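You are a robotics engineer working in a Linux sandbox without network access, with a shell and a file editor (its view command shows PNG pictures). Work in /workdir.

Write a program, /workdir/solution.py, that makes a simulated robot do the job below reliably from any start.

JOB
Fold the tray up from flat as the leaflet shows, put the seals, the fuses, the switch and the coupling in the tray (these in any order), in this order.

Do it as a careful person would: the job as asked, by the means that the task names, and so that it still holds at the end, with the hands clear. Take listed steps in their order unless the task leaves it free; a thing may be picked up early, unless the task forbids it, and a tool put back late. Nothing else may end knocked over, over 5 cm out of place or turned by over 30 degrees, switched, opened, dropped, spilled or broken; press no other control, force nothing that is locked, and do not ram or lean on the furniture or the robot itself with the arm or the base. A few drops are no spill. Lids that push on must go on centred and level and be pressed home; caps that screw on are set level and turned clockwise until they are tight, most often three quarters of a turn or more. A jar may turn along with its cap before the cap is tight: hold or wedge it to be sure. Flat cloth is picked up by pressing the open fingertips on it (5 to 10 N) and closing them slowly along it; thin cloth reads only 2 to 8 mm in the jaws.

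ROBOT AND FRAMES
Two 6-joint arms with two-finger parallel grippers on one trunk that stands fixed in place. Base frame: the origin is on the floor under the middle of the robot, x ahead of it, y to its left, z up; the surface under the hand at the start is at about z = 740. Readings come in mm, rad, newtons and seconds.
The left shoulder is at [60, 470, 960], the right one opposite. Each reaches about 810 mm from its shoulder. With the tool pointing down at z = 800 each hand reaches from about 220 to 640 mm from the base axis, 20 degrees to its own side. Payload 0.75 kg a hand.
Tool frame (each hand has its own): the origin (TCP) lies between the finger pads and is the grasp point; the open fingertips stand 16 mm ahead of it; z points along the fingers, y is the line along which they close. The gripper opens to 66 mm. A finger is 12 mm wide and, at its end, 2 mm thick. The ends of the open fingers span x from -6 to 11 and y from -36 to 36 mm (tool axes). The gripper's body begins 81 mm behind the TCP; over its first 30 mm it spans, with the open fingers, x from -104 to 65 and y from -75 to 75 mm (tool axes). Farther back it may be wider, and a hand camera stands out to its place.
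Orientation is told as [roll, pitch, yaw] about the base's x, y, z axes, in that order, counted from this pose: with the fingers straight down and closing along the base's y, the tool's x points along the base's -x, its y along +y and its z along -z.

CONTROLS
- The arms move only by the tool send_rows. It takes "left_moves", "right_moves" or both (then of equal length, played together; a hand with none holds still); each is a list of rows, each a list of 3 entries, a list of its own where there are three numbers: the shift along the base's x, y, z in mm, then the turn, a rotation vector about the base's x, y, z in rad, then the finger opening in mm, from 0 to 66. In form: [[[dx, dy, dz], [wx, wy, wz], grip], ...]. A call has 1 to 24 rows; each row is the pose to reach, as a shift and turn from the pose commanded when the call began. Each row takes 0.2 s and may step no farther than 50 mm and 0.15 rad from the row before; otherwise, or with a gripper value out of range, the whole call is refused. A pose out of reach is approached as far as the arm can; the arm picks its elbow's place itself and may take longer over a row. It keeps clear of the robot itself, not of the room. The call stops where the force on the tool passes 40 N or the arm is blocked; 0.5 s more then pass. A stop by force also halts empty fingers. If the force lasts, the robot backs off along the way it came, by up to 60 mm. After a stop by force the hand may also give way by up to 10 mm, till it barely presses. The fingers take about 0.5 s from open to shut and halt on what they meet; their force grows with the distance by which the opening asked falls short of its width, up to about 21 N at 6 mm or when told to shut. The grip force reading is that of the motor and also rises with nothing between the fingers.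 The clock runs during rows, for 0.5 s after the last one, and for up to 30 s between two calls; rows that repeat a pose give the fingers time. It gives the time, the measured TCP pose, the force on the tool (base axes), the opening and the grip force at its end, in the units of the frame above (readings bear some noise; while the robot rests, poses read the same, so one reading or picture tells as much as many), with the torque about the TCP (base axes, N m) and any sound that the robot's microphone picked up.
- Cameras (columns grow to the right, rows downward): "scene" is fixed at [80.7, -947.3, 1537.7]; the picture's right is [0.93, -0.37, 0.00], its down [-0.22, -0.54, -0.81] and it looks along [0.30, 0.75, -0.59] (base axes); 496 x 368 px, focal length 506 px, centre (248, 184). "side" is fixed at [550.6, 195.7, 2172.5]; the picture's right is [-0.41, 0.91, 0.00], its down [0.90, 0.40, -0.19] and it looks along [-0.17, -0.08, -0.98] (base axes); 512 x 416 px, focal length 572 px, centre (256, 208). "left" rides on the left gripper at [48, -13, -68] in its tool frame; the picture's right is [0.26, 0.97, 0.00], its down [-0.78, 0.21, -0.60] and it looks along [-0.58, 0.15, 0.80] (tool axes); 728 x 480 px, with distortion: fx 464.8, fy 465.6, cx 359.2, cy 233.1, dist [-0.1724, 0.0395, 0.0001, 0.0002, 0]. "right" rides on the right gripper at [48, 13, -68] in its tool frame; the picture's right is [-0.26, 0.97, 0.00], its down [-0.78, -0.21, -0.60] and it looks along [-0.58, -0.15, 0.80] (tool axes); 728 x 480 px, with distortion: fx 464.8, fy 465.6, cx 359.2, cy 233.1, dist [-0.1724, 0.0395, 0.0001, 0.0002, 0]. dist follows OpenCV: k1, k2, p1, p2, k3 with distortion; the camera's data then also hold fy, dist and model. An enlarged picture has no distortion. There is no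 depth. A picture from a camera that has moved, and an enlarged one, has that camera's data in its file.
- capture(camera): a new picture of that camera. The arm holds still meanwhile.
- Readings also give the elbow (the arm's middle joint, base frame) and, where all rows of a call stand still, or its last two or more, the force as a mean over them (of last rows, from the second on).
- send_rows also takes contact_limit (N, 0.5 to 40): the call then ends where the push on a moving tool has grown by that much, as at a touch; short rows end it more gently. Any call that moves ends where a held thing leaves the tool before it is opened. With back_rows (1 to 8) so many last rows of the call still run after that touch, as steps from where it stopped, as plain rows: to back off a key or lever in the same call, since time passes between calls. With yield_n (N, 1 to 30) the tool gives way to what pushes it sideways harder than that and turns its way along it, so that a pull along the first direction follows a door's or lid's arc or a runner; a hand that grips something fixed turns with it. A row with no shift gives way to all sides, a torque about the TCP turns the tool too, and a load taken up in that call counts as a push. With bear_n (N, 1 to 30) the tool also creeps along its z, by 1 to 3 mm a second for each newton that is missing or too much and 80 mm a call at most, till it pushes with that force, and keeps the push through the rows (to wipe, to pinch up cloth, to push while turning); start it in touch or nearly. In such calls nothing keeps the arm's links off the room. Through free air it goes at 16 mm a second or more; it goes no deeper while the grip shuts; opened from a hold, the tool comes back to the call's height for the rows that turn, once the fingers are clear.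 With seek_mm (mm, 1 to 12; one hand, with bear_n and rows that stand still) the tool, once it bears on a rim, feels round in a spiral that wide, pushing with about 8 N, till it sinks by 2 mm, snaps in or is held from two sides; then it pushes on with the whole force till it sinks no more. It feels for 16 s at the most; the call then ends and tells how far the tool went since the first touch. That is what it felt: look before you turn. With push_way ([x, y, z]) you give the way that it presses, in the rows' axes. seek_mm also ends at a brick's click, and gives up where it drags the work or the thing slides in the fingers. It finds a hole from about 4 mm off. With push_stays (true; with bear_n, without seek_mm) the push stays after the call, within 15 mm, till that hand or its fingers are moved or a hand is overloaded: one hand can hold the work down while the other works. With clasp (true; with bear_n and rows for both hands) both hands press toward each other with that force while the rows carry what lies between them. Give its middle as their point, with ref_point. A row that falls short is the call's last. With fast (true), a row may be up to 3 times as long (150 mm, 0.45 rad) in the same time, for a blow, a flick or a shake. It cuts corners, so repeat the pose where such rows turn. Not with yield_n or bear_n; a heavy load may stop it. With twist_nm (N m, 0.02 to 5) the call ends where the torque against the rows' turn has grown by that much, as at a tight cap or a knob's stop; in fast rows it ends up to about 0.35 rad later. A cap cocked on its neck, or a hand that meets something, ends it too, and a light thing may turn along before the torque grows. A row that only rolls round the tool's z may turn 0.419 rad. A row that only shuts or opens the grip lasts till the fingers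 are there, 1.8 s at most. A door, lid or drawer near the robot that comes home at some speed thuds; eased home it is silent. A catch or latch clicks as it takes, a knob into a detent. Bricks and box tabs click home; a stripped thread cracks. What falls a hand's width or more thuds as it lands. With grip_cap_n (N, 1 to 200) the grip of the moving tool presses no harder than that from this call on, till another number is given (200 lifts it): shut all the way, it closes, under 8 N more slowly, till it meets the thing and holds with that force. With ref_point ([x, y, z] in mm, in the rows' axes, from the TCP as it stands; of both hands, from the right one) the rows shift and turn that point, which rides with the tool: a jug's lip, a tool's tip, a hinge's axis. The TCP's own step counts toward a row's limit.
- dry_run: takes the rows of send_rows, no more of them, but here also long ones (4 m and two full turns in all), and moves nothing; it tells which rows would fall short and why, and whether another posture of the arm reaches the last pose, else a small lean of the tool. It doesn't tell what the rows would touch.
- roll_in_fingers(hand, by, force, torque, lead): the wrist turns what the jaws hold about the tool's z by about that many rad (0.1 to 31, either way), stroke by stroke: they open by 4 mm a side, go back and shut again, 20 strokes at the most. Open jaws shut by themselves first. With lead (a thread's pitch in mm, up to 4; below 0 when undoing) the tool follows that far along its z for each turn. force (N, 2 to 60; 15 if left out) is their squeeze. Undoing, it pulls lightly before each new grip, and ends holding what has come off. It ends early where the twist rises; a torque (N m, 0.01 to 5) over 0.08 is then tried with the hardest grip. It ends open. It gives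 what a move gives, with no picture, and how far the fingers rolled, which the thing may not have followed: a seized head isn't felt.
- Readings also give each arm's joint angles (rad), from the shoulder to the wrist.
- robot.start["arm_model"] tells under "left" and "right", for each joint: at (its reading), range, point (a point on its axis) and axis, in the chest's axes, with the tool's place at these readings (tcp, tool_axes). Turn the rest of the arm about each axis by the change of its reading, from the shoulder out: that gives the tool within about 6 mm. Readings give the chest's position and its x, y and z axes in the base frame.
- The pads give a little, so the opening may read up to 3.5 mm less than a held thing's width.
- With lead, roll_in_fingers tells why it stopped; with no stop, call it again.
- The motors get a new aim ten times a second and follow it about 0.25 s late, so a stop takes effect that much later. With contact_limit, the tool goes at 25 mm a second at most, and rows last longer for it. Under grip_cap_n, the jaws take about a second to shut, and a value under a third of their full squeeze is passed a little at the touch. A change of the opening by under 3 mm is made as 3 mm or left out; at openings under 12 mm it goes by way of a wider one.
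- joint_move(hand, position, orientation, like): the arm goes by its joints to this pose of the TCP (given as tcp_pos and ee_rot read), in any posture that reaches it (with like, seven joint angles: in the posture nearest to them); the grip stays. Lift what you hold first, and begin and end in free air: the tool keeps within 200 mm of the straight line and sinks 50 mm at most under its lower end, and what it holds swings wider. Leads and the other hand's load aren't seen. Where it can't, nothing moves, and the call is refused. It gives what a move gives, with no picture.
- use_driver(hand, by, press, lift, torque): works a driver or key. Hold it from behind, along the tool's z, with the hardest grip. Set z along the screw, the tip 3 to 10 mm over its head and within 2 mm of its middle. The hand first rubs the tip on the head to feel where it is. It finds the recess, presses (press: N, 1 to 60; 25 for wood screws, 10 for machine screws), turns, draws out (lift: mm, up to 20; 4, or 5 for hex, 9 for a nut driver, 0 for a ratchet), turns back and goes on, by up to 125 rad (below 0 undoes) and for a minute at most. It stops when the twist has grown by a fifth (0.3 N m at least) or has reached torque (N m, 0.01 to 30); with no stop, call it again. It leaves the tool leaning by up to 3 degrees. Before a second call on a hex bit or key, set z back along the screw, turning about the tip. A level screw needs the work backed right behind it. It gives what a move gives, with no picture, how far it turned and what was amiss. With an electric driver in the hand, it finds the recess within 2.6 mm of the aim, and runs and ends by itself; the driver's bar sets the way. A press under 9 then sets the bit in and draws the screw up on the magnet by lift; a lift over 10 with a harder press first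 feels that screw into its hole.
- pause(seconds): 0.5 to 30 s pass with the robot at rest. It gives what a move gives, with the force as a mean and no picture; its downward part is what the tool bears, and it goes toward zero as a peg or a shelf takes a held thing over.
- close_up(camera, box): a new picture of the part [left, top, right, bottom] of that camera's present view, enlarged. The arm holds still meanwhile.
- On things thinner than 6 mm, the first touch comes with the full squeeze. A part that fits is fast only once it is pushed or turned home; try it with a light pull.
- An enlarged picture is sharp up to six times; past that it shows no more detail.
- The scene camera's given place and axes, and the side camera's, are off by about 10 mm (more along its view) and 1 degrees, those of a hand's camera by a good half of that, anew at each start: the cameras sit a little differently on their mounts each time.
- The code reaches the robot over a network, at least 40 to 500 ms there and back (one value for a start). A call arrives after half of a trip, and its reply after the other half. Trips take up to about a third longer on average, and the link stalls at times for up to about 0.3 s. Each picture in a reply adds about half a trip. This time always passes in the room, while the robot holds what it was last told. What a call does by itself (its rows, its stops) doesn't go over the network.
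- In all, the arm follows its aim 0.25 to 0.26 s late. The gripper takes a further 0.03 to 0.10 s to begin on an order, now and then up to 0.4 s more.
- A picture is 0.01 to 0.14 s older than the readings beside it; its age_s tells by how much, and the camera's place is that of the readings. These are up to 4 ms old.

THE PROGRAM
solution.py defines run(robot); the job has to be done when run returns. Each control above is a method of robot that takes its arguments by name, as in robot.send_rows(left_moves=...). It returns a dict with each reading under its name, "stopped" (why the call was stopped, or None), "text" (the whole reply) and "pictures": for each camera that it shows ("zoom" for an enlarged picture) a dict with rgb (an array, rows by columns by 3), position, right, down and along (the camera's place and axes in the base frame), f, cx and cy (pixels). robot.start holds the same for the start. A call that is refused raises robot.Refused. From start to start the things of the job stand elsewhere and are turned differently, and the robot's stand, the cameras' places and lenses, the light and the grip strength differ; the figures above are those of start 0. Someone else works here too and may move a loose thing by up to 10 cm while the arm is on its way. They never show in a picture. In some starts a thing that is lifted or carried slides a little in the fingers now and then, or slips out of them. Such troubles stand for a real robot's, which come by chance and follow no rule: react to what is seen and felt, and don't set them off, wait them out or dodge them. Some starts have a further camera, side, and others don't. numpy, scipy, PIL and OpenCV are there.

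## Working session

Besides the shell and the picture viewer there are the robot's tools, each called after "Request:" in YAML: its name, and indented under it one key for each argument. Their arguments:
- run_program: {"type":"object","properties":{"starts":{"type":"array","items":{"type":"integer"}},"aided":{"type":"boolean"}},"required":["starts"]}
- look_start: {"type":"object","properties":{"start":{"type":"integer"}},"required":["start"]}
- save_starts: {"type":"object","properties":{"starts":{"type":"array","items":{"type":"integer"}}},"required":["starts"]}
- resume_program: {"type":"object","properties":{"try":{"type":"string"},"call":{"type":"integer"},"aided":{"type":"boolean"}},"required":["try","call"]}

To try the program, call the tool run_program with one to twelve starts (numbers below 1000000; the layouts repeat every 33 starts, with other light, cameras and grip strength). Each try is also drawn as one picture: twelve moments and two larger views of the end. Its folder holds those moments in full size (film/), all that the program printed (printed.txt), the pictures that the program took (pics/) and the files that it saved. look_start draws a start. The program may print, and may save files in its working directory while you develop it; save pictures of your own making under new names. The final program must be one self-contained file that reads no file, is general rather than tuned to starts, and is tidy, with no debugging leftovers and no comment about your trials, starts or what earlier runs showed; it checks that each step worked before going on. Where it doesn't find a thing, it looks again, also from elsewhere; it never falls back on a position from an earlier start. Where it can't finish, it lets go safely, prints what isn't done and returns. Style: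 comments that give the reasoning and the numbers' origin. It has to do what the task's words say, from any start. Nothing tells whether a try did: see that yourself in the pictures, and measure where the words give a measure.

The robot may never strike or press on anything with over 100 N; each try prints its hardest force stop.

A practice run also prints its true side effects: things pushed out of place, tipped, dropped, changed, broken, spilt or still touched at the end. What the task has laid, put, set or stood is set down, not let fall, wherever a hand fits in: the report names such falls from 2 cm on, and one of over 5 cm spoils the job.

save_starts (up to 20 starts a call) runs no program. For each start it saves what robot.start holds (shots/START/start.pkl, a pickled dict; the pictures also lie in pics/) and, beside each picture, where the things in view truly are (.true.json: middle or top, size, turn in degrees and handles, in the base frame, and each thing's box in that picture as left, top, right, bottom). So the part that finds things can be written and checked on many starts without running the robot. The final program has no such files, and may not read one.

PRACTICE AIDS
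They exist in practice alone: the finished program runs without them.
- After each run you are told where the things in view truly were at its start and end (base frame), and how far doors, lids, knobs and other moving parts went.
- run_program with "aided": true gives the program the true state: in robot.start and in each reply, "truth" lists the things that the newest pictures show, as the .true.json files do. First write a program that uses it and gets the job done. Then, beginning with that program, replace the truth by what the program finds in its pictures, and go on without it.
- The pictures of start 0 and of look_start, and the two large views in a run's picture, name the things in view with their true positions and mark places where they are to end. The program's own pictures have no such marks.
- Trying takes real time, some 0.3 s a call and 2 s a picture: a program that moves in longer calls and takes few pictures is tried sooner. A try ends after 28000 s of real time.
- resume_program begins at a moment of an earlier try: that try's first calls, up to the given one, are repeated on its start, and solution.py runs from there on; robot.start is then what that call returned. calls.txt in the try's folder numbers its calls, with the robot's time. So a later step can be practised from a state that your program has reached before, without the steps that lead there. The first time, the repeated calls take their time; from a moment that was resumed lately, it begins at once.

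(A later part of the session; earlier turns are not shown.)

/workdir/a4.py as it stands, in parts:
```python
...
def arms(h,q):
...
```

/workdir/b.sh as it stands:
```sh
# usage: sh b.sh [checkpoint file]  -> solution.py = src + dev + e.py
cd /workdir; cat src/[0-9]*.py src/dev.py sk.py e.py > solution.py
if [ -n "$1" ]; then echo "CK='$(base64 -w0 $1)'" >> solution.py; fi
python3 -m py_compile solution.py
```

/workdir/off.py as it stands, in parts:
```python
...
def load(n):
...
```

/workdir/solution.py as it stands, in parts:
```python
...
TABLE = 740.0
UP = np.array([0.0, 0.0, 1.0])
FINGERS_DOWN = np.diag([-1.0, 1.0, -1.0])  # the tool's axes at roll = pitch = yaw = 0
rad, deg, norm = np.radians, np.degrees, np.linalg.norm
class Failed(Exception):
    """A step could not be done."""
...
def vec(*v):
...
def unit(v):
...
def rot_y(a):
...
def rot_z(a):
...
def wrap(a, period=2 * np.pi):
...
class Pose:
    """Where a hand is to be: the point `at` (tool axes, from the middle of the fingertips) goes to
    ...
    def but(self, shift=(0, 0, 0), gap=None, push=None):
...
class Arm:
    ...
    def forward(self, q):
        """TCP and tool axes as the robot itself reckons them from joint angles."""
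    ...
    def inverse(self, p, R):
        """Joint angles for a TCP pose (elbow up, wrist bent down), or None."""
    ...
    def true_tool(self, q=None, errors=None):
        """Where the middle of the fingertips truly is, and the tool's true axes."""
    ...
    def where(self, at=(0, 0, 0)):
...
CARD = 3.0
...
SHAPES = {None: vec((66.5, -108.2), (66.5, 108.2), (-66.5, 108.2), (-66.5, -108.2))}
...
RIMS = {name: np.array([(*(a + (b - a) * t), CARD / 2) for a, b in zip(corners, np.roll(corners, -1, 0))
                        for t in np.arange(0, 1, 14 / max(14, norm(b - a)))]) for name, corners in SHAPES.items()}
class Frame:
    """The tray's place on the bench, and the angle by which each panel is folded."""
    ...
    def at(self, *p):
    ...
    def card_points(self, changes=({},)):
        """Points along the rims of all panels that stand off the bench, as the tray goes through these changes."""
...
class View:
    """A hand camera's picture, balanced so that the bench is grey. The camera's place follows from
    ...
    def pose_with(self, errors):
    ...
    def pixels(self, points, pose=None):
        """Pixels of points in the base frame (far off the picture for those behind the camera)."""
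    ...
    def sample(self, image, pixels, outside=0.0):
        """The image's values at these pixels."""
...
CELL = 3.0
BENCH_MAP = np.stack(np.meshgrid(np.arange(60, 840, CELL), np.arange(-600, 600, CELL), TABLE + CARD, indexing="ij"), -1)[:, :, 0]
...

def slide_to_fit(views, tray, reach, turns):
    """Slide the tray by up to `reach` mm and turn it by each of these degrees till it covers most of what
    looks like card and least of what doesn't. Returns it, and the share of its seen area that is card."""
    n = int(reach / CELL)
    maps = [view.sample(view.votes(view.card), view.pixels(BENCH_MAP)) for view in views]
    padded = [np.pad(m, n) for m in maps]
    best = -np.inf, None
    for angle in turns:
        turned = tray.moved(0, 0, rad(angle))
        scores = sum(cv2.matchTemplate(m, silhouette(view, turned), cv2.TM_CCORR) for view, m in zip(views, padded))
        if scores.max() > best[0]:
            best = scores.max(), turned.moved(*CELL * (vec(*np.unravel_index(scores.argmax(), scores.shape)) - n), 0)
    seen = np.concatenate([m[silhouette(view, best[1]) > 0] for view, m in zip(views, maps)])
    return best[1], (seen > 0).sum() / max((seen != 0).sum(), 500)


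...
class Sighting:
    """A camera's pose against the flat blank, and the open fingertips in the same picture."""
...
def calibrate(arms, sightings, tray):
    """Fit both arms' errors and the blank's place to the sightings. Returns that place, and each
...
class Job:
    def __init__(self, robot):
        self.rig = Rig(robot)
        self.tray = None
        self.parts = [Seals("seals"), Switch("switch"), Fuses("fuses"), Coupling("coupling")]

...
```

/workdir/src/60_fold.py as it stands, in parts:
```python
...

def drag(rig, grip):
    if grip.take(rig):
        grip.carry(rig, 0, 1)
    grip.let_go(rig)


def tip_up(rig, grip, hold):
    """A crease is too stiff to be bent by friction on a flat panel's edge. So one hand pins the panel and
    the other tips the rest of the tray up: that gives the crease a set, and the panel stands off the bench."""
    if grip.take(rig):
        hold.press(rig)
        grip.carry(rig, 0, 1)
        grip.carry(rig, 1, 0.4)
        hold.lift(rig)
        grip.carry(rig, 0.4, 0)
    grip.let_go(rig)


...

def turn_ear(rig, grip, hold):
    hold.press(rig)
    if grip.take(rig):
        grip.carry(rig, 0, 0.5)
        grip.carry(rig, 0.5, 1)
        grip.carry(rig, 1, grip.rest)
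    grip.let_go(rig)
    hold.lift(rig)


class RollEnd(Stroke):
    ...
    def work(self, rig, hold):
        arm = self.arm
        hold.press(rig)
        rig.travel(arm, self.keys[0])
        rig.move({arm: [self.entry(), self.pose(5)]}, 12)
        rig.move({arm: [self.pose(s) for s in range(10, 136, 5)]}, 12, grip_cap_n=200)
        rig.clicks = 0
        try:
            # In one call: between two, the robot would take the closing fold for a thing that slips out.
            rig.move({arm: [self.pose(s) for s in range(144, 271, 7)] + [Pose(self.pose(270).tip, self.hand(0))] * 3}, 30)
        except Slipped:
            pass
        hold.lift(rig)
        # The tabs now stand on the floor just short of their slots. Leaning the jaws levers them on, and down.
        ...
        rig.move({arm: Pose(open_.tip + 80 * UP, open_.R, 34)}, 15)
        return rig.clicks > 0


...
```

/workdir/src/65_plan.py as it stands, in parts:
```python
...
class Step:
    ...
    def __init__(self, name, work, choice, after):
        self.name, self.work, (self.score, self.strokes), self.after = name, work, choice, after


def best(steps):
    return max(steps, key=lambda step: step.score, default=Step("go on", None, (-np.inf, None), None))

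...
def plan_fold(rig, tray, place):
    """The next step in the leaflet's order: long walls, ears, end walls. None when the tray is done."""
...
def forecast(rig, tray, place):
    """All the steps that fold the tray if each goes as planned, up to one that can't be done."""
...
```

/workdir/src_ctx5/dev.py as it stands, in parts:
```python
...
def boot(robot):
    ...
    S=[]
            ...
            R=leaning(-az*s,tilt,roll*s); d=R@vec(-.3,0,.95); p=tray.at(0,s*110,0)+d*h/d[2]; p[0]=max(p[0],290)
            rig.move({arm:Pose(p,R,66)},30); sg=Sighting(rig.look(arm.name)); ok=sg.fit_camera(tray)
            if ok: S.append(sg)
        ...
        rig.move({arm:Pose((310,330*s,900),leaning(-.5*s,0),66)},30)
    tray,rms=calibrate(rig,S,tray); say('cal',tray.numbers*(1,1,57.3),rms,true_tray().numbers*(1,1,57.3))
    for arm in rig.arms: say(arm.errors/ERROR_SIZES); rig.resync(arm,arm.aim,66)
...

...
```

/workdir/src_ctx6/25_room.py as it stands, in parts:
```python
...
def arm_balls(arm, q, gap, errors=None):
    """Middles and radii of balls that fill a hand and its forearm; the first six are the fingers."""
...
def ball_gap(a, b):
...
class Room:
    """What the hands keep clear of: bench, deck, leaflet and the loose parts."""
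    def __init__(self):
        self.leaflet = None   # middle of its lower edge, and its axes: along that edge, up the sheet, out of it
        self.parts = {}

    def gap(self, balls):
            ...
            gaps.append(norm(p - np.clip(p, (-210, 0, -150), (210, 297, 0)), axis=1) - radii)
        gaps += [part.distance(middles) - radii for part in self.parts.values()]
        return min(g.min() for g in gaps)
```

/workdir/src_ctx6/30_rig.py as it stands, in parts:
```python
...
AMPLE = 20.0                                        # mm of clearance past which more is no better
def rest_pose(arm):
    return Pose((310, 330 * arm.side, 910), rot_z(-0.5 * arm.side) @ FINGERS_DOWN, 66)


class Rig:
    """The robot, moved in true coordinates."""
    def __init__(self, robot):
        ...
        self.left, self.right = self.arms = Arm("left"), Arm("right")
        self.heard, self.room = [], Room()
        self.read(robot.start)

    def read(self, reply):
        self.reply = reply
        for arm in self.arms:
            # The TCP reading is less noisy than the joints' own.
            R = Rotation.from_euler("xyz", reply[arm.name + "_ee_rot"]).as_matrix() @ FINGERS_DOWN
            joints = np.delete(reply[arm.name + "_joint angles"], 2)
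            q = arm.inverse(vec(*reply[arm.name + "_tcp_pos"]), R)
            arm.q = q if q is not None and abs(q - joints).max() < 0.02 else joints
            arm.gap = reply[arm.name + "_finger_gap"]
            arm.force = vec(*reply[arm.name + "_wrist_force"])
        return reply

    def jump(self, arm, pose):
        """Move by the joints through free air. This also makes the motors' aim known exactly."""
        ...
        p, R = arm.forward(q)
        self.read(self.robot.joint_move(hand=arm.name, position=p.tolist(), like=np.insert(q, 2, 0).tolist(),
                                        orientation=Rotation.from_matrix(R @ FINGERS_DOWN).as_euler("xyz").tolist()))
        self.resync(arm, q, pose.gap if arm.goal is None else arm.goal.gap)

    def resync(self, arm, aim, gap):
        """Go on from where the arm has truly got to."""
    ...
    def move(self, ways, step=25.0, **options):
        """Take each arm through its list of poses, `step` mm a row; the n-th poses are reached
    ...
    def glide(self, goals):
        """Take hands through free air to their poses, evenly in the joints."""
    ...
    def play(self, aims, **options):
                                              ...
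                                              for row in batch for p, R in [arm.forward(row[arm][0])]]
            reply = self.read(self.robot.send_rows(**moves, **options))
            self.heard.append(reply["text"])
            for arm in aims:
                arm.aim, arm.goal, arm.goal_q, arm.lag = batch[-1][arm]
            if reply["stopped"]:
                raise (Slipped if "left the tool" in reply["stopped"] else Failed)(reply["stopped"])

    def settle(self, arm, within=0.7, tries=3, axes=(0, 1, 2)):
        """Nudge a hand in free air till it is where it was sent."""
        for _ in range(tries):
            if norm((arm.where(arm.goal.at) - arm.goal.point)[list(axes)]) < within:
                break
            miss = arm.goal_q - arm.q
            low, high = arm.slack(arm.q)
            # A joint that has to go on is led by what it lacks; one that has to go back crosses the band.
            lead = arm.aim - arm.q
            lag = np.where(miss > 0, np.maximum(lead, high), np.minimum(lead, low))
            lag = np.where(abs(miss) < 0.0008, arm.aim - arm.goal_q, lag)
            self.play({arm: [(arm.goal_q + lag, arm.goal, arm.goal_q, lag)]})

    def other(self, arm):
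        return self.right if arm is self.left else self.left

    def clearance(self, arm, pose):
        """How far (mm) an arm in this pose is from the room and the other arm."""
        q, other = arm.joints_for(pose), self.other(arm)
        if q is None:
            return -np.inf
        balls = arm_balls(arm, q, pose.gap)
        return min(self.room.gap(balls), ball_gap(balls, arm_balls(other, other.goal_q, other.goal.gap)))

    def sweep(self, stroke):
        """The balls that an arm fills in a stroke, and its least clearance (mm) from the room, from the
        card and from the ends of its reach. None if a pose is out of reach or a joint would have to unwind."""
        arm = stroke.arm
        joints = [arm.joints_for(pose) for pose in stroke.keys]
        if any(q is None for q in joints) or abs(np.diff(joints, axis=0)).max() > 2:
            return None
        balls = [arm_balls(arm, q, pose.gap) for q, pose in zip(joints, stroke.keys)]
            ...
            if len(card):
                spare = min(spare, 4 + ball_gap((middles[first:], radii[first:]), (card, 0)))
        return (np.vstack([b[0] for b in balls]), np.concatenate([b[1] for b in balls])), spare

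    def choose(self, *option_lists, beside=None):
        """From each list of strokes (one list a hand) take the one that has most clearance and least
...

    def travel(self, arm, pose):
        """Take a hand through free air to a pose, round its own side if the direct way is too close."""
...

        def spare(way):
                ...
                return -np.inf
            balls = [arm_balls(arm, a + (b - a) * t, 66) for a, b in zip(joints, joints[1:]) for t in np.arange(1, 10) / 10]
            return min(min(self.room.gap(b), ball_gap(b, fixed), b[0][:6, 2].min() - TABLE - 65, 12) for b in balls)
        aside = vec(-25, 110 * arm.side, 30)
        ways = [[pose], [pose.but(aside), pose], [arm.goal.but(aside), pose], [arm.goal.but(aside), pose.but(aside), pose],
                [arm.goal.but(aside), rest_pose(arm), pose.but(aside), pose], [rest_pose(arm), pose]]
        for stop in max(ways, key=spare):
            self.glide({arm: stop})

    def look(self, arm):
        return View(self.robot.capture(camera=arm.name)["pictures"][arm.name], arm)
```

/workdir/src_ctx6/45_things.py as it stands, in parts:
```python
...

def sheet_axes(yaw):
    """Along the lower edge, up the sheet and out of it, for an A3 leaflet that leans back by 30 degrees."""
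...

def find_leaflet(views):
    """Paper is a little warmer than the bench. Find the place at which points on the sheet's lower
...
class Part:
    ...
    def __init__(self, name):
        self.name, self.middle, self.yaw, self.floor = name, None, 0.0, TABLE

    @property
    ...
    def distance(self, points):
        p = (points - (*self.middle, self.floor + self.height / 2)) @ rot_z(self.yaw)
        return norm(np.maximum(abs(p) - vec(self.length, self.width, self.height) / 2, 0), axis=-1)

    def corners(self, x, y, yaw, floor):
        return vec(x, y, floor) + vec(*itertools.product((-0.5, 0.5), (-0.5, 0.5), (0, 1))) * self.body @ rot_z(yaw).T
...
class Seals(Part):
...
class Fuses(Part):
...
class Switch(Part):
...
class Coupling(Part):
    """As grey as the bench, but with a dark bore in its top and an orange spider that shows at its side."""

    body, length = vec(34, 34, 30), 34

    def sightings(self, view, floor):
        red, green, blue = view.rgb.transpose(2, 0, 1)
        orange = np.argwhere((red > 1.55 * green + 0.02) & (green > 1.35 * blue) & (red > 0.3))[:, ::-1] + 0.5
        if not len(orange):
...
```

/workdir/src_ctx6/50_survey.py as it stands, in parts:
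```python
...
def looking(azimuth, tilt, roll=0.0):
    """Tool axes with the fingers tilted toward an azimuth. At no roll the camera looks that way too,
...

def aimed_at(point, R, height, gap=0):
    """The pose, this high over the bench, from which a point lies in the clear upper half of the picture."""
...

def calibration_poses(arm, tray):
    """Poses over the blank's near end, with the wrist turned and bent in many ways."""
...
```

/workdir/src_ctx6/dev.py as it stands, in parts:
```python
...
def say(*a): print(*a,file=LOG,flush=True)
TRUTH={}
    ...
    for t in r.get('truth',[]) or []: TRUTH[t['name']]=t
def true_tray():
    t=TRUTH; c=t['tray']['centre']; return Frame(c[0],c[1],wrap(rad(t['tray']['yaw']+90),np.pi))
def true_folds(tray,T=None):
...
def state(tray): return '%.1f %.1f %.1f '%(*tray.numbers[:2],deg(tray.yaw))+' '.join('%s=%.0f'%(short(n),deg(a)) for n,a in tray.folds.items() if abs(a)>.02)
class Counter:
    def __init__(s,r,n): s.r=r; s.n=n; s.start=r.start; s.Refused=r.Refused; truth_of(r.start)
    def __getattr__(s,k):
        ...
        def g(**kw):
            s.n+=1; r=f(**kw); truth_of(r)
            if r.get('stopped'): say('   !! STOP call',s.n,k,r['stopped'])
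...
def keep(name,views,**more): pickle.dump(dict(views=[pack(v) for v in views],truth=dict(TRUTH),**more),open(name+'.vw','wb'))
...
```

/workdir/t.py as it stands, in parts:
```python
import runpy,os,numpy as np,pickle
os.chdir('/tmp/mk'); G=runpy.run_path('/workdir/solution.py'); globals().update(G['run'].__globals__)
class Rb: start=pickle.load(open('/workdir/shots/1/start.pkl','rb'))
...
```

```bash
cd /workdir; grep -rh "out of reach" runs/*/log.txt runs/*/printed.txt runs/*/calls.txt 2>/dev/null | sed 's/.*call [0-9]*//' | cut -c1-200 | sort | uniq -c | sort -rn | head -3
python3 - <<'E'
s=open('/workdir/src/30_rig.py').read()
s=s.replace('''        self.heard, self.room = [], Room()
        self.read(robot.start)
''','''        self.clicks, self.room = 0, Room()
        self.read(robot.start)

    def call(self, control, **arguments):
        try:
            reply = self.read(getattr(self.robot, control)(**arguments))
        except self.robot.Refused as refusal:
            raise Failed(f"{control} was refused: {refusal}")
        self.clicks += sum(line.count("click") for line in reply["text"].splitlines() if line.startswith("heard"))
        return reply
''')
s=s.replace("        self.reply = reply\n","")
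s=s.replace('''            arm.force = vec(*reply[arm.name + "_wrist_force"])
''','')
s=s.replace('''        self.read(self.robot.joint_move(hand=arm.name, position=p.tolist(), like=np.insert(q, 2, 0).tolist(),
                                        orientation=Rotation.from_matrix(R @ FINGERS_DOWN).as_euler("xyz").tolist()))
        self.resync(arm, q, pose.gap if arm.goal is None else arm.goal.gap)
''','''        self.call("joint_move", hand=arm.name, position=p.tolist(), like=np.insert(q, 2, 0).tolist(),
                  orientation=Rotation.from_matrix(R @ FINGERS_DOWN).as_euler("xyz").tolist())
        self.resync(arm, q, pose.gap)
''')
s=s.replace('''            reply = self.read(self.robot.send_rows(**moves, **options))
            self.heard.append(reply["text"])
''','''            reply = self.call("send_rows", **moves, **options)
''')
s=s.replace('''                raise (Slipped if "left the tool" in reply["stopped"] else Failed)(reply["stopped"])
''','''                raise (Slipped if "left the tool" in reply["stopped"] else Failed)(reply["stopped"])
            if "out of reach" in reply["text"]:
                raise Failed("a move was cut short")

    def shift(self, arm, by, gap, **options):
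        """Set the jaws, then shift a hand from wherever its motors now aim."""
        n = min(21, int(norm(by) / 12) + 1)
        rows = [[(by * max(k, 0) / n).tolist(), [0, 0, 0], float(gap)] for k in range(-2, n + 1)]
        self.call("send_rows", **{arm.name + "_moves": rows}, **options)

    def withdraw(self):
        """After a stop the motors' aim isn't known: let go, draw both hands straight out, and start afresh."""
        for arm in sorted(self.arms, key=lambda arm: arm.gap):
            for _ in range(3):
                tip, R = arm.true_tool()
                way = unit(UP - R[:, 2])
                if tip[2] < TABLE + 115:
                    self.shift(arm, way * (TABLE + 135 - tip[2]) / way[2], min(66, arm.gap + 14))
        for arm in self.arms:
            pose = Pose(*arm.true_tool(), arm.gap)
            self.jump(arm, max((pose.but(shift) for shift in ((0, 0, 15), (25, 0, 15), (-25, 25 * arm.side, 15))),
                               key=lambda pose: min(self.clearance(arm, pose), 5)))
        self.rest()

    def rest(self):
        """The hand that is farther out on its own side goes first."""
        for arm in sorted(self.arms, key=lambda arm: -arm.side * arm.goal.tip[1]):
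            if norm(arm.goal.tip - rest_pose(arm).tip) > 1:
                self.travel(arm, rest_pose(arm))
''')
s=s.replace('''            balls = [arm_balls(arm, a + (b - a) * t, 66) for a, b in zip(joints, joints[1:]) for t in np.arange(1, 10) / 10]
            return min(min(self.room.gap(b), ball_gap(b, fixed), b[0][:6, 2].min() - TABLE - 65, 12) for b in balls)
        aside = vec(-25, 110 * arm.side, 30)
        ways = [[pose], [pose.but(aside), pose], [arm.goal.but(aside), pose], [arm.goal.but(aside), pose.but(aside), pose],
                [arm.goal.but(aside), rest_pose(arm), pose.but(aside), pose], [rest_pose(arm), pose]]
''','''            balls = [arm_balls(arm, a + (b - a) * t, 66) for a, b in zip(joints, joints[1:]) for t in np.arange(1, 10) / 10]
            return min(min(self.room.gap(b), ball_gap(b, fixed), ball_gap(b, (self.room.card, 22)), b[0][:6, 2].min() - TABLE - 65, 12)
                       for b in balls)
        ways = [[pose]]
        for aside in (vec(0, 0, 60), vec(-25, 110 * arm.side, 40)):
            ways += [[pose.but(aside), pose], [arm.goal.but(aside), pose], [arm.goal.but(aside), pose.but(aside), pose]]
        ways += [[arm.goal.but(aside), rest_pose(arm), pose.but(aside), pose], [rest_pose(arm), pose]]
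''')
s=s.replace('''        return View(self.robot.capture(camera=arm.name)["pictures"][arm.name], arm)''','''        return View(self.call("capture", camera=arm.name)["pictures"][arm.name], arm)''')
s=s.replace('''                spare = min(spare, 4 + ball_gap((middles[first:], radii[first:]), (card, 0)))
        return (np.vstack([b[0] for b in balls]), np.concatenate([b[1] for b in balls])), spare
''','''                spare = min(spare, 4 + ball_gap((middles[first:], radii[first:]), (card, 0)))
        stroke.balls = np.vstack([b[0] for b in balls]), np.concatenate([b[1] for b in balls])
        return spare
''')
s=s.replace('''        """The balls that an arm fills in a stroke, and its least clearance (mm) from the room, from the
        card and from the ends of its reach. None if a pose is out of reach or a joint would have to unwind."""''','''        """An arm's least clearance (mm) in a stroke from the room, from the card and from the ends of its reach;
        none if a pose is out of reach or a joint would have to unwind. Notes the balls that the arm fills."""''')
s=s.replace('''.max() > 2:
            return None''','''.max() > 2:
            return -np.inf''')
i=s.index('    def choose'); j=s.index('    def travel')
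s=s[:i]+'''    def choose(self, *option_lists):
        """From each list of strokes (one list a hand) take the one that has most clearance and least
        cost. Returns the score and the strokes."""
        lists = [[(stroke, min(spare, AMPLE)) for stroke in options for spare in [self.sweep(stroke)] if spare > 0]
                 for options in option_lists]
        best = -np.inf, None
        for picks in itertools.product(*lists):
            strokes, spares = zip(*picks)
            spare, cost = min(spares), sum(stroke.cost for stroke in strokes)
            if len(strokes) == 2 and spare - cost > best[0]:
                spare = min(spare, ball_gap(strokes[0].balls, strokes[1].balls))
            if spare > 0 and spare - cost > best[0]:
                best = spare - cost, strokes
        return best

'''+s[j:]
open('/workdir/src/30_rig.py','w').write(s)

s=open('/workdir/src/25_room.py').read()
s=s.replace('''        self.parts = {}
''','''        self.parts = []
        self.card = np.zeros((1, 3))   # points on what stands up of the tray, for the ways between strokes
''').replace("self.parts.values()","self.parts")
open('/workdir/src/25_room.py','w').write(s)

s=open('/workdir/src/60_fold.py').read()
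s=s.replace('''def drag(rig, grip):''','''def drag(grip, rig):''').replace("def tip_up(rig, grip, hold)","def tip_up(grip, rig, hold)").replace("def turn_ear(rig, grip, hold)","def turn_ear(grip, rig, hold)")
s=s.replace("        return rig.clicks > 0\n","")
open('/workdir/src/60_fold.py','w').write(s)

s=open('/workdir/src/65_plan.py').read()
s=s.replace('''        self.name, self.work, (self.score, self.strokes), self.after = name, work, choice, after
''','''        self.name, self.work, (self.score, self.strokes), self.after = name, work, choice, after

    def do(self, rig):
        self.work(self.strokes[0], rig, *self.strokes[1:])
''')
open('/workdir/src/65_plan.py','w').write(s)

s=open('/workdir/src/50_survey.py').read()
i=s.index('def aimed_at'); j=s.index('def calibration_poses')
s=s[:i]+'''def aimed_at(point, R, height):
    """The pose, this high over the bench, from which a point lies in the clear upper half of the picture."""
    sight = R @ vec(-0.4, 0, 0.92)
    eye = point - sight * (TABLE + height + 84 * -R[2, 2] - point[2]) / -sight[2]
    return Pose(eye - R @ vec(48, 0, -84), R, 66)


def survey_poses(arm):
    """From over the leaflet's top, four pictures cover all that an arm reaches."""
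    s = arm.side
    return [Pose((x, y * s, 1040), looking(azimuth * s, -0.15), 66) for x, y, azimuth in
            ((240, 460, -0.4), (240, 250, 0), (240, 460, -1.6), (460, 460, -2.0))]


def watching_poses(arm, tray):
    """Poses over the tray's end from which all of it shows between the open fingers; the best one first."""
    poses = []
    for back, height in ((0, 230), (40, 250), (80, 290), (120, 300)):
        spot = tray.at(0, 205 * arm.side, height)
        spot[0] = np.clip(spot[0], 280, 430) - back
        spot[1] = arm.side * max(arm.side * spot[1], 40)
        way = tray.origin - spot
        poses.append(Pose(spot, looking(np.arctan2(way[1], way[0]), -0.1), 66))
    return poses


'''+s[j:]
open('/workdir/src/50_survey.py','w').write(s)
E
cat > src/70_parts.py <<'E'
# ---------------------------------------------------------------- moving the parts

# Places in the tray (which is 130 by 200 mm inside), each part lying across it. They leave 15 mm for a finger
# between two parts, and 30 mm at the ends, where the finger has grown thick by the height of the wall.
PLACES = {"seals": (0, 45), "switch": (0, -7), "fuses": (22, -54), "coupling": (-33, -54)}


class Carry(Stroke):
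    """The jaws take a part across its width, and set it down with its middle at `spot`, turned by `spin`."""

    SQUEEZE = 9.0  # N: ten times a part's weight, and light enough for a carton
    touches = False

    def __init__(self, arm, part, yaw, lean, play, spot, spin, height, card):
        self.arm, self.part, self.spot, self.spin = arm, part, spot, spin
        tips = max(part.height - 15, 7) * UP
        R = rot_z(yaw) @ rot_y(lean) @ FINGERS_DOWN
        self.pick = Pose(part.base + tips, R, part.width + play, (4, 0, -4))
        self.pick = self.pick.but(4 * UP)
        self.place = Pose(spot + tips + 4 * UP, rot_z(spin) @ R, part.width + 6, self.pick.at)
        self.way = []
        for t in np.linspace(0, 1, 6):
            point = self.pick.point + t * (self.place.point - self.pick.point)
            self.way.append(Pose((*point[:2], TABLE + height + tips[2] + 4), rot_z(t * spin) @ R, part.width, self.pick.at))
        self.keys = [aimed_at(part.base + part.height / 2 * UP, R, 125), self.pick] + self.way + [self.place]
        self.card = [card] * len(self.keys)
        self.cost = 25 * abs(lean) + abs(spin) + (20 - play) / 3

    def holds(self):
        return self.part.width - 5 < self.arm.gap < self.part.width + 3

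    def work(self, rig):
        """Returns whether the part was set down at its spot."""
        arm, part = self.arm, self.part
        rig.move({arm: [self.way[0].but(gap=self.pick.gap), self.pick.but(24 * UP)]})
        rig.settle(arm, 1.0)
        rig.move({arm: self.pick.but(8 * UP)}, 6)
        if arm.where(self.pick.at)[2] < arm.goal.point[2] + 3.5:   # else a finger has come down on something
            rig.move({arm: self.pick}, 4)
            rig.move({arm: [self.pick.but(gap=0)] * 7}, grip_cap_n=self.SQUEEZE)
        if not self.holds():
            rig.move({arm: [arm.goal.but(gap=self.pick.gap)] * 3 + [self.way[0].but(gap=self.pick.gap)]}, 15)
            return False
        try:
            rig.move({arm: [pose.but(gap=0) for pose in [self.pick.but(10 * UP)] + self.way]}, 16)
            rig.move({arm: self.place.but(34 * UP, 0)}, 12)
            rig.settle(arm, 1.0, axes=(0, 1))
            rig.move({arm: [self.place.but(6 * UP, 0), self.place.but(gap=0), self.place.but(gap=0, push=-3 * UP)]}, 5)
        except Failed:
            if self.holds():   # not to be let fall
                rig.shift(arm, (self.pick.point[2] - 5 - arm.where(self.pick.at)[2]) * UP, 0, contact_limit=12)
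            raise
        held = self.holds()
        rig.move({arm: [self.place] * 3 + [self.place.but(30 * UP)]}, 8)
        rig.move({arm: self.way[-1].but(25 * UP, self.place.gap)})
        if held:
            part.base, part.yaw = self.spot, part.yaw + self.spin
        return held


def carries(arm, part, spot, yaws, height, card):
    """Ways to bring a part to a spot so that it lies at one of these yaws, its underside `height` over the bench on the way."""
    options = []
    for yaw, goal in itertools.product(part.grip_yaws(), yaws):
        least = wrap(goal - yaw, np.pi)
        options += [Carry(arm, part, yaw, lean, play, spot, spin, height, card) for spin in (least, least - np.sign(least) * np.pi)
                    for lean in (0, 0.25, -0.25, 0.5, -0.5) for play in (20, 8)]
    return options
E
python3 - <<'E'
s=open('/workdir/src/70_parts.py').read()
s=s.replace('''        tips = max(part.height - 15, 7) * UP
''','''        pads = max(part.height - 11, 11) * UP
''').replace('''        self.pick = Pose(part.base + tips, R, part.width + play, (4, 0, -4))
        self.pick = self.pick.but(4 * UP)
        self.place = Pose(spot + tips + 4 * UP,''','''        self.pick = Pose(part.base + pads, R, part.width + play, (4, 0, -4))
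        self.place = Pose(spot + pads,''').replace("TABLE + height + tips[2] + 4","TABLE + height + pads[2]")
open('/workdir/src/70_parts.py','w').write(s)
s=open('/workdir/src/45_things.py').read()
s=s.replace('''        self.name, self.middle, self.yaw, self.floor = name, None, 0.0, TABLE
''','''        self.name, self.base, self.yaw = name, None, 0.0   # base: the middle of its underside
''')
s=s.replace("p = (points - (*self.middle, self.floor + self.height / 2)) @ rot_z(self.yaw)","p = (points - self.base - self.height / 2 * UP) @ rot_z(self.yaw)")
s=s.replace('''    def corners(self''','''    def grip_yaws(self):
        return self.yaw, self.yaw + np.pi

    def find(self, views, floor=TABLE, within=3.5):
        """Take the best sighting in the arms' reach as the part's place. Returns whether there was one."""
        seen = [s for view in views for s in self.sightings(view, floor) if s[0] < within and 170 < s[1][0] < 760 and abs(s[1][1]) < 600]
        if seen:
            _, middle, self.yaw = min(seen, key=lambda s: s[0])
            self.base = vec(*middle, floor)
        return bool(seen)

    def corners(self''')
s=s.replace('''    body, length = vec(34, 34, 30), 34
''','''    body, length = vec(34, 34, 30), 34

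    def grip_yaws(self):
        return np.arange(8) * np.pi / 4
''')
open('/workdir/src/45_things.py','w').write(s)
E
cat > src/80_job.py <<'E'
# ---------------------------------------------------------------- the job

class Job:
    def __init__(self, robot):
        self.rig = Rig(robot)
        self.tray = self.place = self.bench = None
        self.parts = [Switch("switch"), Seals("seals"), Fuses("fuses"), Coupling("coupling")]
        self.packed = []

    def note_room(self, but=None):
        room = self.rig.room
        room.parts = [part for part in self.parts if part.base is not None and part is not but]
        room.card = np.vstack([self.tray.card_points(), np.zeros(3)])

    def overview(self):
        rig, views = self.rig, []
        for poses in zip(*map(survey_poses, rig.arms)):
            rig.glide(dict(zip(rig.arms, poses)))
            views += [rig.look(arm) for arm in rig.arms]
        rig.glide({arm: survey_poses(arm)[0] for arm in rig.arms})
        rig.glide({arm: rest_pose(arm) for arm in rig.arms})
        return views

    def survey(self):
        """Find the blank, calibrate both arms on it, and then place the leaflet and the parts."""
        rig = self.rig
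        for arm in rig.arms:
            rig.jump(arm, survey_poses(arm)[0])
        views = self.overview()
        tray, share = slide_to_fit(views, Frame(400, 0, 0), 220, range(-88, 89, 4))
        if share < 0.65:
            raise Failed("the blank isn't in sight")
        rig.room.leaflet, _ = find_leaflet(views)

        sightings = []
        for arm in rig.arms:
            good = 0
            for pose in calibration_poses(arm, tray):
                if good < 5 and rig.clearance(arm, pose) > 25:
                    rig.glide({arm: pose})
                    sightings.append(Sighting(rig.look(arm), tray))
                    good += sightings[-1].miss < 0.45
            rig.glide({arm: rest_pose(arm)})
            if good < 3:
                raise Failed(f"the {arm.name} hand's camera doesn't find the blank")
        self.tray, misses = calibrate(rig.arms, [s for s in sightings if s.miss < 0.45], tray)
        for arm in rig.arms:
            rig.resync(arm, arm.aim, 66)
        for view in views:
            view.place, view.axes = view.pose_with(view.arm.errors)
        rig.room.leaflet, share = find_leaflet(views)
        self.bench = bare_bench(views)
        for part in self.parts:
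            part.find(views, within=6)
        self.surveyed(views, sightings, misses, share)
        # Both arms have most room 370 to 400 mm ahead. The bench is sure to reach as far as the blank now does.
        x = np.clip(self.tray.origin[0], 370, 400)
        self.place = max((Frame(x + dx, 0, 0) for dx in (0, 12, -12, 24)),
                         key=lambda place: sum(step.score for step in forecast(rig, self.tray, place)))

    def watch(self):
        """A picture of the tray from each of its ends."""
        rig, poses = self.rig, {}
        rig.rest()
        for arm in rig.arms:
            poses[arm] = max(watching_poses(arm, self.tray), key=lambda pose: min(rig.clearance(arm, pose), 25))
        rig.glide(poses)
        views = [rig.look(arm) for arm in rig.arms]
        rig.glide({arm: rest_pose(arm) for arm in rig.arms})
        return views

    def move_part(self, part, spots, yaws, height):
        """Bring a part to the first of these spots that an arm can serve. Returns whether it got there."""
        rig, seen = self.rig, False
        for _ in range(5):
            self.note_room(but=part)
            for spot in spots[:8]:
                _, strokes = max((rig.choose(carries(arm, part, spot, yaws, height, self.tray.card_points())) for arm in rig.arms),
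                                 key=lambda choice: choice[0])
                if strokes:
                    break
            else:
                raise Failed(f"neither hand gets at the {part.name}")
            carry, was = strokes[0], part.base
            if norm(rig.other(carry.arm).goal.tip - rest_pose(rig.other(carry.arm)).tip) > 1:
                rig.rest()
            if norm(carry.arm.goal.tip - carry.keys[0].tip) > 1:
                rig.travel(carry.arm, carry.keys[0])
            if seen:
                return carry.work(rig)
            if not part.find([rig.look(carry.arm)], part.base[2]):
                rig.rest()
                if not part.find(self.overview(), within=6):
                    raise Failed(f"the {part.name} isn't in sight")
            else:
                seen = norm(part.base - was) < 15
        return False

    def clear_way(self):
        """Set one part aside that lies where the tray or a hand is going to pass. Returns whether there was one."""
        rig, tray = self.rig, self.tray
        rig.room.parts = []
        steps = [step for step in forecast(rig, tray, self.place) if step.strokes]
        if not steps:
            return False
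        filled = np.vstack([RIMS[name] * scale for name in SHAPES for scale in (1, 0.5)])
        card = np.vstack([Frame(*a.numbers + t * (b.numbers - a.numbers)).at(filled) for a, b in [(tray, steps[-1].after)] for t in np.linspace(0, 1, 6)])
        hands = [stroke.balls for step in steps for stroke in step.strokes]
        middles = np.vstack([card] + [balls[0] for balls in hands])
        radii = np.concatenate([np.full(len(card), 12.0)] + [balls[1] for balls in hands])
        for part in sorted((part for part in self.parts if part.base is not None), key=lambda part: -abs(part.base[1])):
            if (part.distance(middles) - radii).min() < 10:
                others = [other for other in self.parts if other is not part and other.base is not None]
                spots = [spot for spot in self.bench if np.sign(spot[1]) == np.sign(part.base[1])
                         and (norm(middles - spot - 15 * UP, axis=1) - radii).min() > part.length / 2 + 35
                         and all(other.distance(spot) > part.length / 2 + 40 for other in others)]
                self.move_part(part, sorted(spots, key=lambda spot: norm(spot - part.base)), [0], 45)
                rig.rest()
                return True
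        return False

    def fold(self):
        rig, tries = self.rig, {}
        while True:
            self.begin()
            try:
                for _ in range(8):
                    if not self.clear_way():
                        break
            except Failed as trouble:
                print("while making room:", trouble)
                rig.withdraw()
            self.note_room()
            step = plan_fold(rig, self.tray, self.place)
            if step is None:
                return
            tries[step.name] = tries.get(step.name, 0) + 1
            if not step.strokes or tries[step.name] > 9:
                raise Failed(f"found no way to {step.name}")
            self.starting(step)
            try:
                step.do(rig)
                rig.room.card = np.vstack([rig.room.card, step.after.card_points()])
            except Failed as trouble:
                print(f"trying to {step.name}:", trouble)
                rig.withdraw()
            self.observe(step)

    def fill(self):
        for part in self.parts:
            for _ in range(4):
                if part in self.packed:
                    break
                self.begin()
                try:
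                    if self.move_part(part, [self.tray.at(*PLACES[part.name], CARD)], [self.tray.yaw], 72):
                        self.packed.append(part)
                except Failed as trouble:
                    print(f"moving the {part.name}:", trouble)
                    self.rig.withdraw()
                self.observe(None)
E
cat >> src/45_things.py <<'E'


def bare_bench(views):
    """Spots within easy reach round which the bench is bare for 75 mm in the pictures that show them."""
    votes = 0
    for view in views:
        grey = (np.ptp(view.rgb, axis=-1) < 0.2 * view.light) & (view.light > 0.45)
        votes = votes + view.sample(view.votes(grey), view.pixels(BENCH_MAP))
    clear = cv2.distanceTransform(cv2.medianBlur((votes > 0).astype(np.uint8), 5), cv2.DIST_L2, 3) * CELL
    spots = BENCH_MAP[::5, ::5][clear[::5, ::5] > 65] - CARD * UP
    return spots[(spots[:, 0] > 270) & (spots[:, 0] < 540) & (abs(spots[:, 1]) < 520)]
E
cat > e.py <<'E'
_print=print
def print(*a): say('PRINT',*a)
def fr(f): return (f.numbers,f.folds)
def unfr(t): return Frame(*t[0],t[1])
class Dev(Job):
    TRUE=True; UNTIL=None
    def gauged(s):
        t=true_tray(); a,b=s.gauge; R=rot_z(a[2]-b[2]); p=vec(*a[:2],0)+R@(t.origin*(1,1,0)-vec(*b[:2],0))
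        return true_folds(Frame(p[0],p[1],t.yaw+a[2]-b[2]))
    def surveyed(s,views,sightings,misses,share):
        say('cal',[round(x.miss,2) for x in sightings],misses,'leaflet',s.rig.room.leaflet[0],'%.0f %.2f'%(deg(np.arctan2(s.rig.room.leaflet[1][0,0],-s.rig.room.leaflet[1][1,0])),share),'spots',len(s.bench))
        keep('survey',views+[x.view for x in sightings],tray=s.tray.numbers)
        if 'tray' in TRUTH: s.gauge=s.tray.numbers,true_tray().numbers; say(state(s.tray),'true',state(true_tray()))
        for p in s.parts: say(' ',p.name,p.base,'%.0f'%deg(p.yaw),'true',*([TRUTH[p.name]['centre'],TRUTH[p.name]['yaw']] if p.name in TRUTH else []))
    def begin(s):
        r=s.rig; n=r.robot.n
        if s.UNTIL is not None:
            s.UNTIL-=1
            if s.UNTIL<0: raise Failed('dev stop')
        d=dict(n=n,arms=[dict(errors=a.errors,white=a.white,aim=a.aim,goal_q=a.goal_q,lag=a.lag,goal=vars(a.goal)) for a in r.arms],tray=fr(s.tray),place=fr(s.place),bench=s.bench,leaflet=r.room.leaflet,
               parts=[vars(p) for p in s.parts],packed=[p.name for p in s.packed],gauge=getattr(s,'gauge',None),truth=dict(TRUTH))
        pickle.dump(d,open('ck%d.pk'%n,'wb'))
    def restore(s,d):
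        r=s.rig; r.robot.n=d['n']
        for a,x in zip(r.arms,d['arms']):
            vars(a).update(x); a.goal=Pose((0,0,0),np.eye(3)); vars(a.goal).update(x['goal'])
        s.tray,s.place,s.bench,r.room.leaflet,s.gauge=unfr(d['tray']),unfr(d['place']),d['bench'],d['leaflet'],d['gauge']; TRUTH.update(d['truth'])
        for p,x in zip(s.parts,d['parts']): vars(p).update(x)
        s.packed=[p for p in s.parts if p.name in d['packed']]
    def starting(s,step): say('%d t=%.0f'%(s.rig.robot.n,s.rig.robot.t),step.name,step.strokes[0].arm.name,'%.0f'%step.score)
    def move_part(s,part,*a):
        say('%d move'%s.rig.robot.n,part.name,part.base,'to',a[0][0] if len(a[0]) else None); r=Job.move_part(s,part,*a); say('    ->',r,part.base); return r
    def observe(s,step):
        views=s.watch(); before=s.tray
        if 'MOCK' in globals(): s.tray=step.after if step else s.tray; return
        true=s.gauged()
        keep('look%d'%s.rig.robot.n,views,before=fr(before),after=fr(step.after if step else before),true=fr(true),name=step.name if step else '')
        s.tray=true; say('    ',state(true),'clicks',s.rig.clicks)
        s.note_room()
def run(robot):
    job=Dev(Counter(robot,0)); t0=time.time()
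    try:
        if 'CK' in globals(): job.restore(pickle.loads(base64.b64decode(CK)))
        else: job.survey()
        say('place',state(job.place))
        job.fold(); job.fill()
    except Failed as e: say('FAILED',e)
    say('calls',job.rig.robot.n,'t %.0f real %.0f'%(job.rig.robot.t,time.time()-t0))
E
sed -i 's/s.start=r.start; s.Refused/s.t=0; s.start=r.start; s.Refused/; s/s.n+=1; r=f(\*\*kw); truth_of(r)/s.n+=1; r=f(**kw); truth_of(r); s.t=r.get("t",s.t)/; s/if .short. in l or .heard. in l/if "short" in l or "heard" in l or "out of reach" in l/' src/dev.py
cat > mock.py <<'E'
"""Kinematic stand-in, only to check reach and syntax of solution.py offline. usage: mock.py layout"""
import sys,os,runpy,pickle,base64,numpy as np,time
os.makedirs('/tmp/mk',exist_ok=True); os.chdir('/tmp/mk')
G=runpy.run_path('/workdir/solution.py'); g=G['run'].__globals__
from scipy.spatial.transform import Rotation as Rot
N=int(sys.argv[1]) if len(sys.argv)>1 else 28
T=pickle.load(open('/workdir/truth33.pkl','rb'))[N]
class M:
    class Refused(Exception): pass
    def __init__(s):
        s.st=pickle.load(open('/workdir/shots/%s/start.pkl'%N,'rb')); s.arms={h:g['Arm'](h) for h in('left','right')}; s.t=0; s.n=0
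        s.P={h:(np.array(s.st[h+'_tcp_pos']),Rot.from_euler('xyz',s.st[h+'_ee_rot']).as_matrix()@g['FINGERS_DOWN']) for h in s.arms}; s.g={h:66 for h in s.arms}
        if 'CK' in g:
            d=pickle.loads(base64.b64decode(g['CK']))
            for h,a in zip(s.arms,d['arms']): s.P[h]=s.arms[h].forward(a['aim'])
        s.start=s.rep(); s.start['pictures']=s.st['pictures']; s.start['truth']=list(T.values())
    def rep(s):
        r=dict(stopped=None,text='',t=s.t,truth=[]); s.n+=1
        for h,(p,R) in s.P.items():
            q=s.arms[h].inverse(p,R)
            if JOB and JOB[0].rig.arms[h=='right'].goal_q is not None and h in s.moved: q=s.moved[h]; p,R=s.arms[h].forward(q)
            r.update({h+'_tcp_pos':p.tolist(),h+'_ee_rot':Rot.from_matrix(R@g['FINGERS_DOWN']).as_euler('xyz').tolist(),h+'_joint angles':np.insert(q,2,0).tolist(),h+'_finger_gap':s.g[h],h+'_finger_force':0,h+'_wrist_force':[0,0,0],h+'_torque':[0,0,0]})
        return r
    moved={}
    def send_rows(s,**k):
        fr=sys._getframe(3)
        for h in s.arms:
            rows=k.get(h+'_moves')
            if rows:
                pp,RR=np.zeros(3),np.eye(3)
                for d,w,gap in rows:
                    R=g['turn'](w)
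                    assert np.linalg.norm(d-pp)<=50 and np.linalg.norm(g['rotvec'](R@RR.T))<=.15 and 0<=gap<=66,'row refused'
                    pp,RR=np.array(d),R
                s.P[h]=(s.P[h][0]+pp,RR@s.P[h][1]); s.g[h]=58 if gap==0 else gap; n=len(rows)
                if 'batch' in fr.f_locals: s.moved[h]=[v[2] for a,v in fr.f_locals['batch'][-1].items() if a.name==h][0]
        s.t+=.2*n+.8; return s.rep()
    def joint_move(s,hand,position,orientation,like=None): s.moved.pop(hand,0); s.P[hand]=(np.array(position),Rot.from_euler('xyz',orientation).as_matrix()@g['FINGERS_DOWN']); return s.rep()
    def pause(s,seconds): return s.rep()
    def capture(s,camera): r=s.rep(); r['pictures']=s.st['pictures']; return r
    def close_up(s,camera,box): r=s.rep(); r['pictures']={'zoom':s.st['pictures'][camera]}; return r
g['MOCK']=True; JOB=[]
def find(p,views,floor=740,within=0):
    if p.base is None: p.base=np.array([*T[p.name]['centre'][:2],740.]); p.yaw=np.radians(T[p.name]['yaw'])
    return True
g['Part'].find=find; g['Grip'].holds=g['Carry'].holds=lambda s:True
g['find_leaflet']=lambda v:((np.array([max(530,T['tray']['centre'][0]+200,*[T[n]['centre'][0]+90 for n in('seals','fuses','switch','coupling') if abs(T[n]['centre'][1])<300]),0,742.]),g['sheet_axes'](0)),1)
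g['slide_to_fit']=lambda *a:(g['true_tray'](),1)
class S:
    miss=0
    def __init__(s,v,t): s.view=v
g['Sighting']=S; g['calibrate']=lambda a,s,t:(t,np.zeros(1)); g['keep']=lambda *a,**k:0
g['bare_bench']=lambda v:np.array([(x,y,740.) for x in range(300,540,15) for y in range(-510,511,15)])
_i=g['Job'].__init__
def init(s,r): _i(s,r); JOB.append(s)
g['Job'].__init__=init
m=M(); G['run'](m); print(open('log.txt').read() if len(sys.argv)<3 else ''.join(l for l in open('log.txt') if 'PRINT' in l or 'FAIL' in l or ' move ' in l and '743' not in l),end=''); print(N,'mock ok: calls',m.n,'t %.0f'%m.t)
E
sh b.sh && time python3 mock.py 1
```

```text
      1  right hand out of reach, approached as far as the arm can: row 4 (row 4: the arm would meet the robot's body; short by 30.0 mm and 0.07 rad)
      1  right hand out of reach, approached as far as the arm can: row 24 (row 24: joint 5 at its end (1 is at the shoulder); short by 6.0 mm and 0.017 rad)Traceback (most recent call last):
  File "/workdir/mock.py", line 57, in <module>
    m=M(); G['run'](m); print(open('log.txt').read() if len(sys.argv)<3 else ''.join(l for l in open('log.txt') if 'PRINT' in l or 'FAIL' in l or ' move ' in l and '743' not in l),end=''); print(N,'mock ok: calls',m.n,'t %.0f'%m.t)
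           ~~~~~~~~^^^
  File "/workdir/solution.py", line 1739, in run
    else: job.survey()
          ~~~~~~~~~~^^
  File "/workdir/solution.py", line 1542, in survey
    self.surveyed(views, sightings, misses, share)
    ~~~~~~~~~~~~~^^^^^^^^^^^^^^^^^^^^^^^^^^^^^^^^^
  File "/workdir/solution.py", line 1706, in surveyed
    say('cal',[round(x.miss,2) for x in sightings],misses,'leaflet',s.rig.room.leaflet[0],'%.0f %.2f'%(deg(np.arctan2(s.rig.room.leaflet[1][0,0],-s.rig.room.leaflet[1][1,0])),share),'spots',len(s.bench))
    ~~~^^^^^^^^^^^^^^^^^^^^^^^^^^^^^^^^^^^^^^^^^^^^^^^^^^^^^^^^^^^^^^^^^^^^^^^^^^^^^^^^^^^^^^^^^^^^^^^^^^^^^^^^^^^^^^^^^^^^^^^^^^^^^^^^^^^^^^^^^^^^^^^^^^^^^^^^^^^^^^^^^^^^^^^^^^^^^^^^^^^^^^^^^^^^^^^^^^^^
  File "/workdir/solution.py", line 1654, in say
    def say(*a): print(*a,file=LOG,flush=True)
                 ~~~~~^^^^^^^^^^^^^^^^^^^^^^^^
TypeError: print() got an unexpected keyword argument 'file'

real	0m1.535s
user	0m1.514s
sys	0m0.175s
```

```bash
cd /workdir; sed -i 's/^_print=print$//; s/^def print(\*a): say(.PRINT.,\*a)$/import builtins\ndef print(*a,**k): builtins.print(*a,**k) if k else say("PRINT",*a)/' e.py; sh b.sh && time python3 mock.py 1 | cut -c1-170
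```

```text
cal [0, 0, 0, 0, 0, 0, 0, 0, 0, 0] [0.] leaflet [595.   0. 742.] 0 1.00 spots 1104
364.0 57.0 -14.0  true 364.0 57.0 -14.0 
  switch [518. 319. 740.] -18 true [518.0, 319.0, 752.0] -18.0
  seals [418. 363. 740.] 13 true [418.0, 363.0, 751.0] 13.0
  fuses [ 250. -288.  740.] 38 true [250.0, -288.0, 750.0] 38.0
  coupling [505. -98. 740.] 72 true [505.0, -98.0, 755.0] 72.0
place 394.0 0.0 0.0 
39 move seals [418. 363. 740.] to [450. 420. 740.]
    -> True [450. 420. 740.]
51 move coupling [505. -98. 740.] to [ 525. -225.  740.]
    -> True [ 525. -225.  740.]
63 t=104 lift an ear left 20
78 t=133 slide the tray within reach left 20
91 t=158 lift a long wall left 8
112 t=210 stand a long wall up left 4
133 t=267 lift a long wall left 1
154 t=317 stand a long wall up left 4
173 t=366 turn an ear in left 8
197 t=437 turn an ear in left -3
221 t=500 turn an ear in right 8
245 t=571 turn an ear in right -10
269 t=639 lift an end wall right -10
292 t=702 roll an end wall over the ears left 8
311 t=748 lift an end wall left -10
334 t=811 roll an end wall over the ears right 6
353 move switch [518. 319. 740.] to [394.  -7. 743.]
    -> True [394.  -7. 743.]
370 move seals [450. 420. 740.] to [394.  45. 743.]
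    -> True [394.  45. 743.]
387 move fuses [ 250. -288.  740.] to [416. -54. 743.]
    -> True [416. -54. 743.]
404 move coupling [ 525. -225.  740.] to [361. -54. 743.]
    -> True [361. -54. 743.]
calls 421 t 998 real 31
1 mock ok: calls 422 t 998
real	0m31.513s
user	0m31.550s
sys	0m0.148s
```

Request:
run_program:
  starts: [1]
  aided: true

```text
start 1: the program crashed; ended at 5 s after 4 calls; force stops 0; side effects: none; picture: runs/051_start1/film.png
truly, at the start (base frame, mm): tray middle [364.0, 57.0, 741.0], turned -104.0 degrees; seals middle [418.0, 363.0, 751.0], turned 13.0 degrees; tray inside top [368.0, 56.0, 743.0], turned -104.0 degrees; fuses middle [250.0, -288.0, 750.0], turned 38.0 degrees; switch middle [518.0, 319.0, 752.0], turned -18.0 degrees; coupling middle [505.0, -98.0, 755.0], turned 72.0 degrees; tray right outer wall middle [330.0, -74.0, 741.0], turned to 0.0 degrees (shut 90.0, open 0.0); tray right wall top middle [323.0, -103.0, 741.0], turned to 0.0 degrees (shut 90.0, open 0.0); tray right inner wall middle [316.0, -132.0, 741.0], turned to 0.0 degrees (shut 90.0, open 0.0); tray right back ear middle [420.0, -96.0, 741.0], turned to 0.0 degrees (shut 90.0, open 0.0); tray right front ear middle [242.0, -51.0, 741.0], turned to 0.0 degrees (shut 90.0, open 0.0); tray back wall middle [454.0, 34.0, 741.0], turned to 0.0 degrees (shut 90.0, open 0.0); tray left front ear middle [308.0, 210.0, 741.0], turned to 0.0 degrees (shut 90.0, open 0.0); tray front wall middle [273.0, 80.0, 741.0], turned to 0.0 degrees (shut 90.0, open 0.0); tray left wall top middle [404.0, 216.0, 741.0], turned to 0.0 degrees (shut 90.0, open 0.0); tray left outer wall middle [397.0, 187.0, 741.0], turned to 0.0 degrees (shut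 90.0, open 0.0)
truly, at the end (base frame, mm): tray middle [364.0, 57.0, 741.0], turned -104.0 degrees; seals middle [418.0, 363.0, 751.0], turned 13.0 degrees; tray inside top [368.0, 56.0, 743.0], turned -104.0 degrees; fuses middle [250.0, -288.0, 750.0], turned 38.0 degrees; switch middle [518.0, 319.0, 752.0], turned -18.0 degrees; coupling middle [505.0, -98.0, 755.0], turned 72.0 degrees; tray left front ear middle [308.0, 210.0, 741.0], turned to 0.0 degrees (shut 90.0, open 0.0); tray left inner wall middle [412.0, 245.0, 741.0], turned to 0.0 degrees (shut 90.0, open 0.0); tray left wall top middle [404.0, 216.0, 741.0], turned to 0.0 degrees (shut 90.0, open 0.0); tray left outer wall middle [397.0, 187.0, 741.0], turned to 0.0 degrees (shut 90.0, open 0.0)
truly, parts that move: tray right outer wall turns from 90 (shut) to 0 (open) degrees: 0 at the start, 0 to 0 on the way, 0 at the end; tray right wall top turns from 90 (shut) to 0 (open) degrees: 0 at the start, 0 to 0 on the way, 0 at the end; tray right inner wall turns from 90 (shut) to 0 (open) degrees: 0 at the start, 0 to 0 on the way, 0 at the end; tray right back ear turns from 90 (shut) to 0 (open) degrees: 0 at the start, 0 to 0 on the way, 0 at the end; tray right front ear turns from 90 (shut) to 0 (open) degrees: 0 at the start, 0 to 0 on the way, 0 at the end; tray back wall turns from 90 (shut) to 0 (open) degrees: 0 at the start, 0 to 0 on the way, 0 at the end; tray left front ear turns from 90 (shut) to 0 (open) degrees: 0 at the start, 0 to 0 on the way, 0 at the end; tray front wall turns from 90 (shut) to 0 (open) degrees: 0 at the start, 0 to 0 on the way, 0 at the end
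Traceback (most recent call last):
  File "solution.py", line 1740, in run
    else: job.survey()
          ~~~~~~~~~~^^
  File "solution.py", line 1516, in survey
    views = self.overview()
  File "solution.py", line 1506, in overview
    views += [rig.look(arm) for arm in rig.arms]
              ~~~~~~~~^^^^^
  File "solution.py", line 440, in look
    return View(self.call("capture", camera=arm.name)["pictures"][arm.name], arm)
                ~~~~~~~~~^^^^^^^^^^^^^^^^^^^^^^^^^^^^
  File "solution.py", line 251, in call
    reply = self.read(getattr(self.robot, control)(**arguments))
  File "solution.py", line 260, in read
    R = Rotation.from_euler("xyz", reply[arm.name + "_ee_rot"]).as_matrix() @ FINGERS_DOWN
                                   ~~~~~^^^^^^^^^^^^^^^^^^^^^^
KeyError: 'left_ee_rot'
```

```bash
cd /workdir; sed -i 's/return View(self.call("capture", camera=arm.name)/return View(self.robot.capture(camera=arm.name)/' src/30_rig.py; sh b.sh
```

```text
(no output)
```

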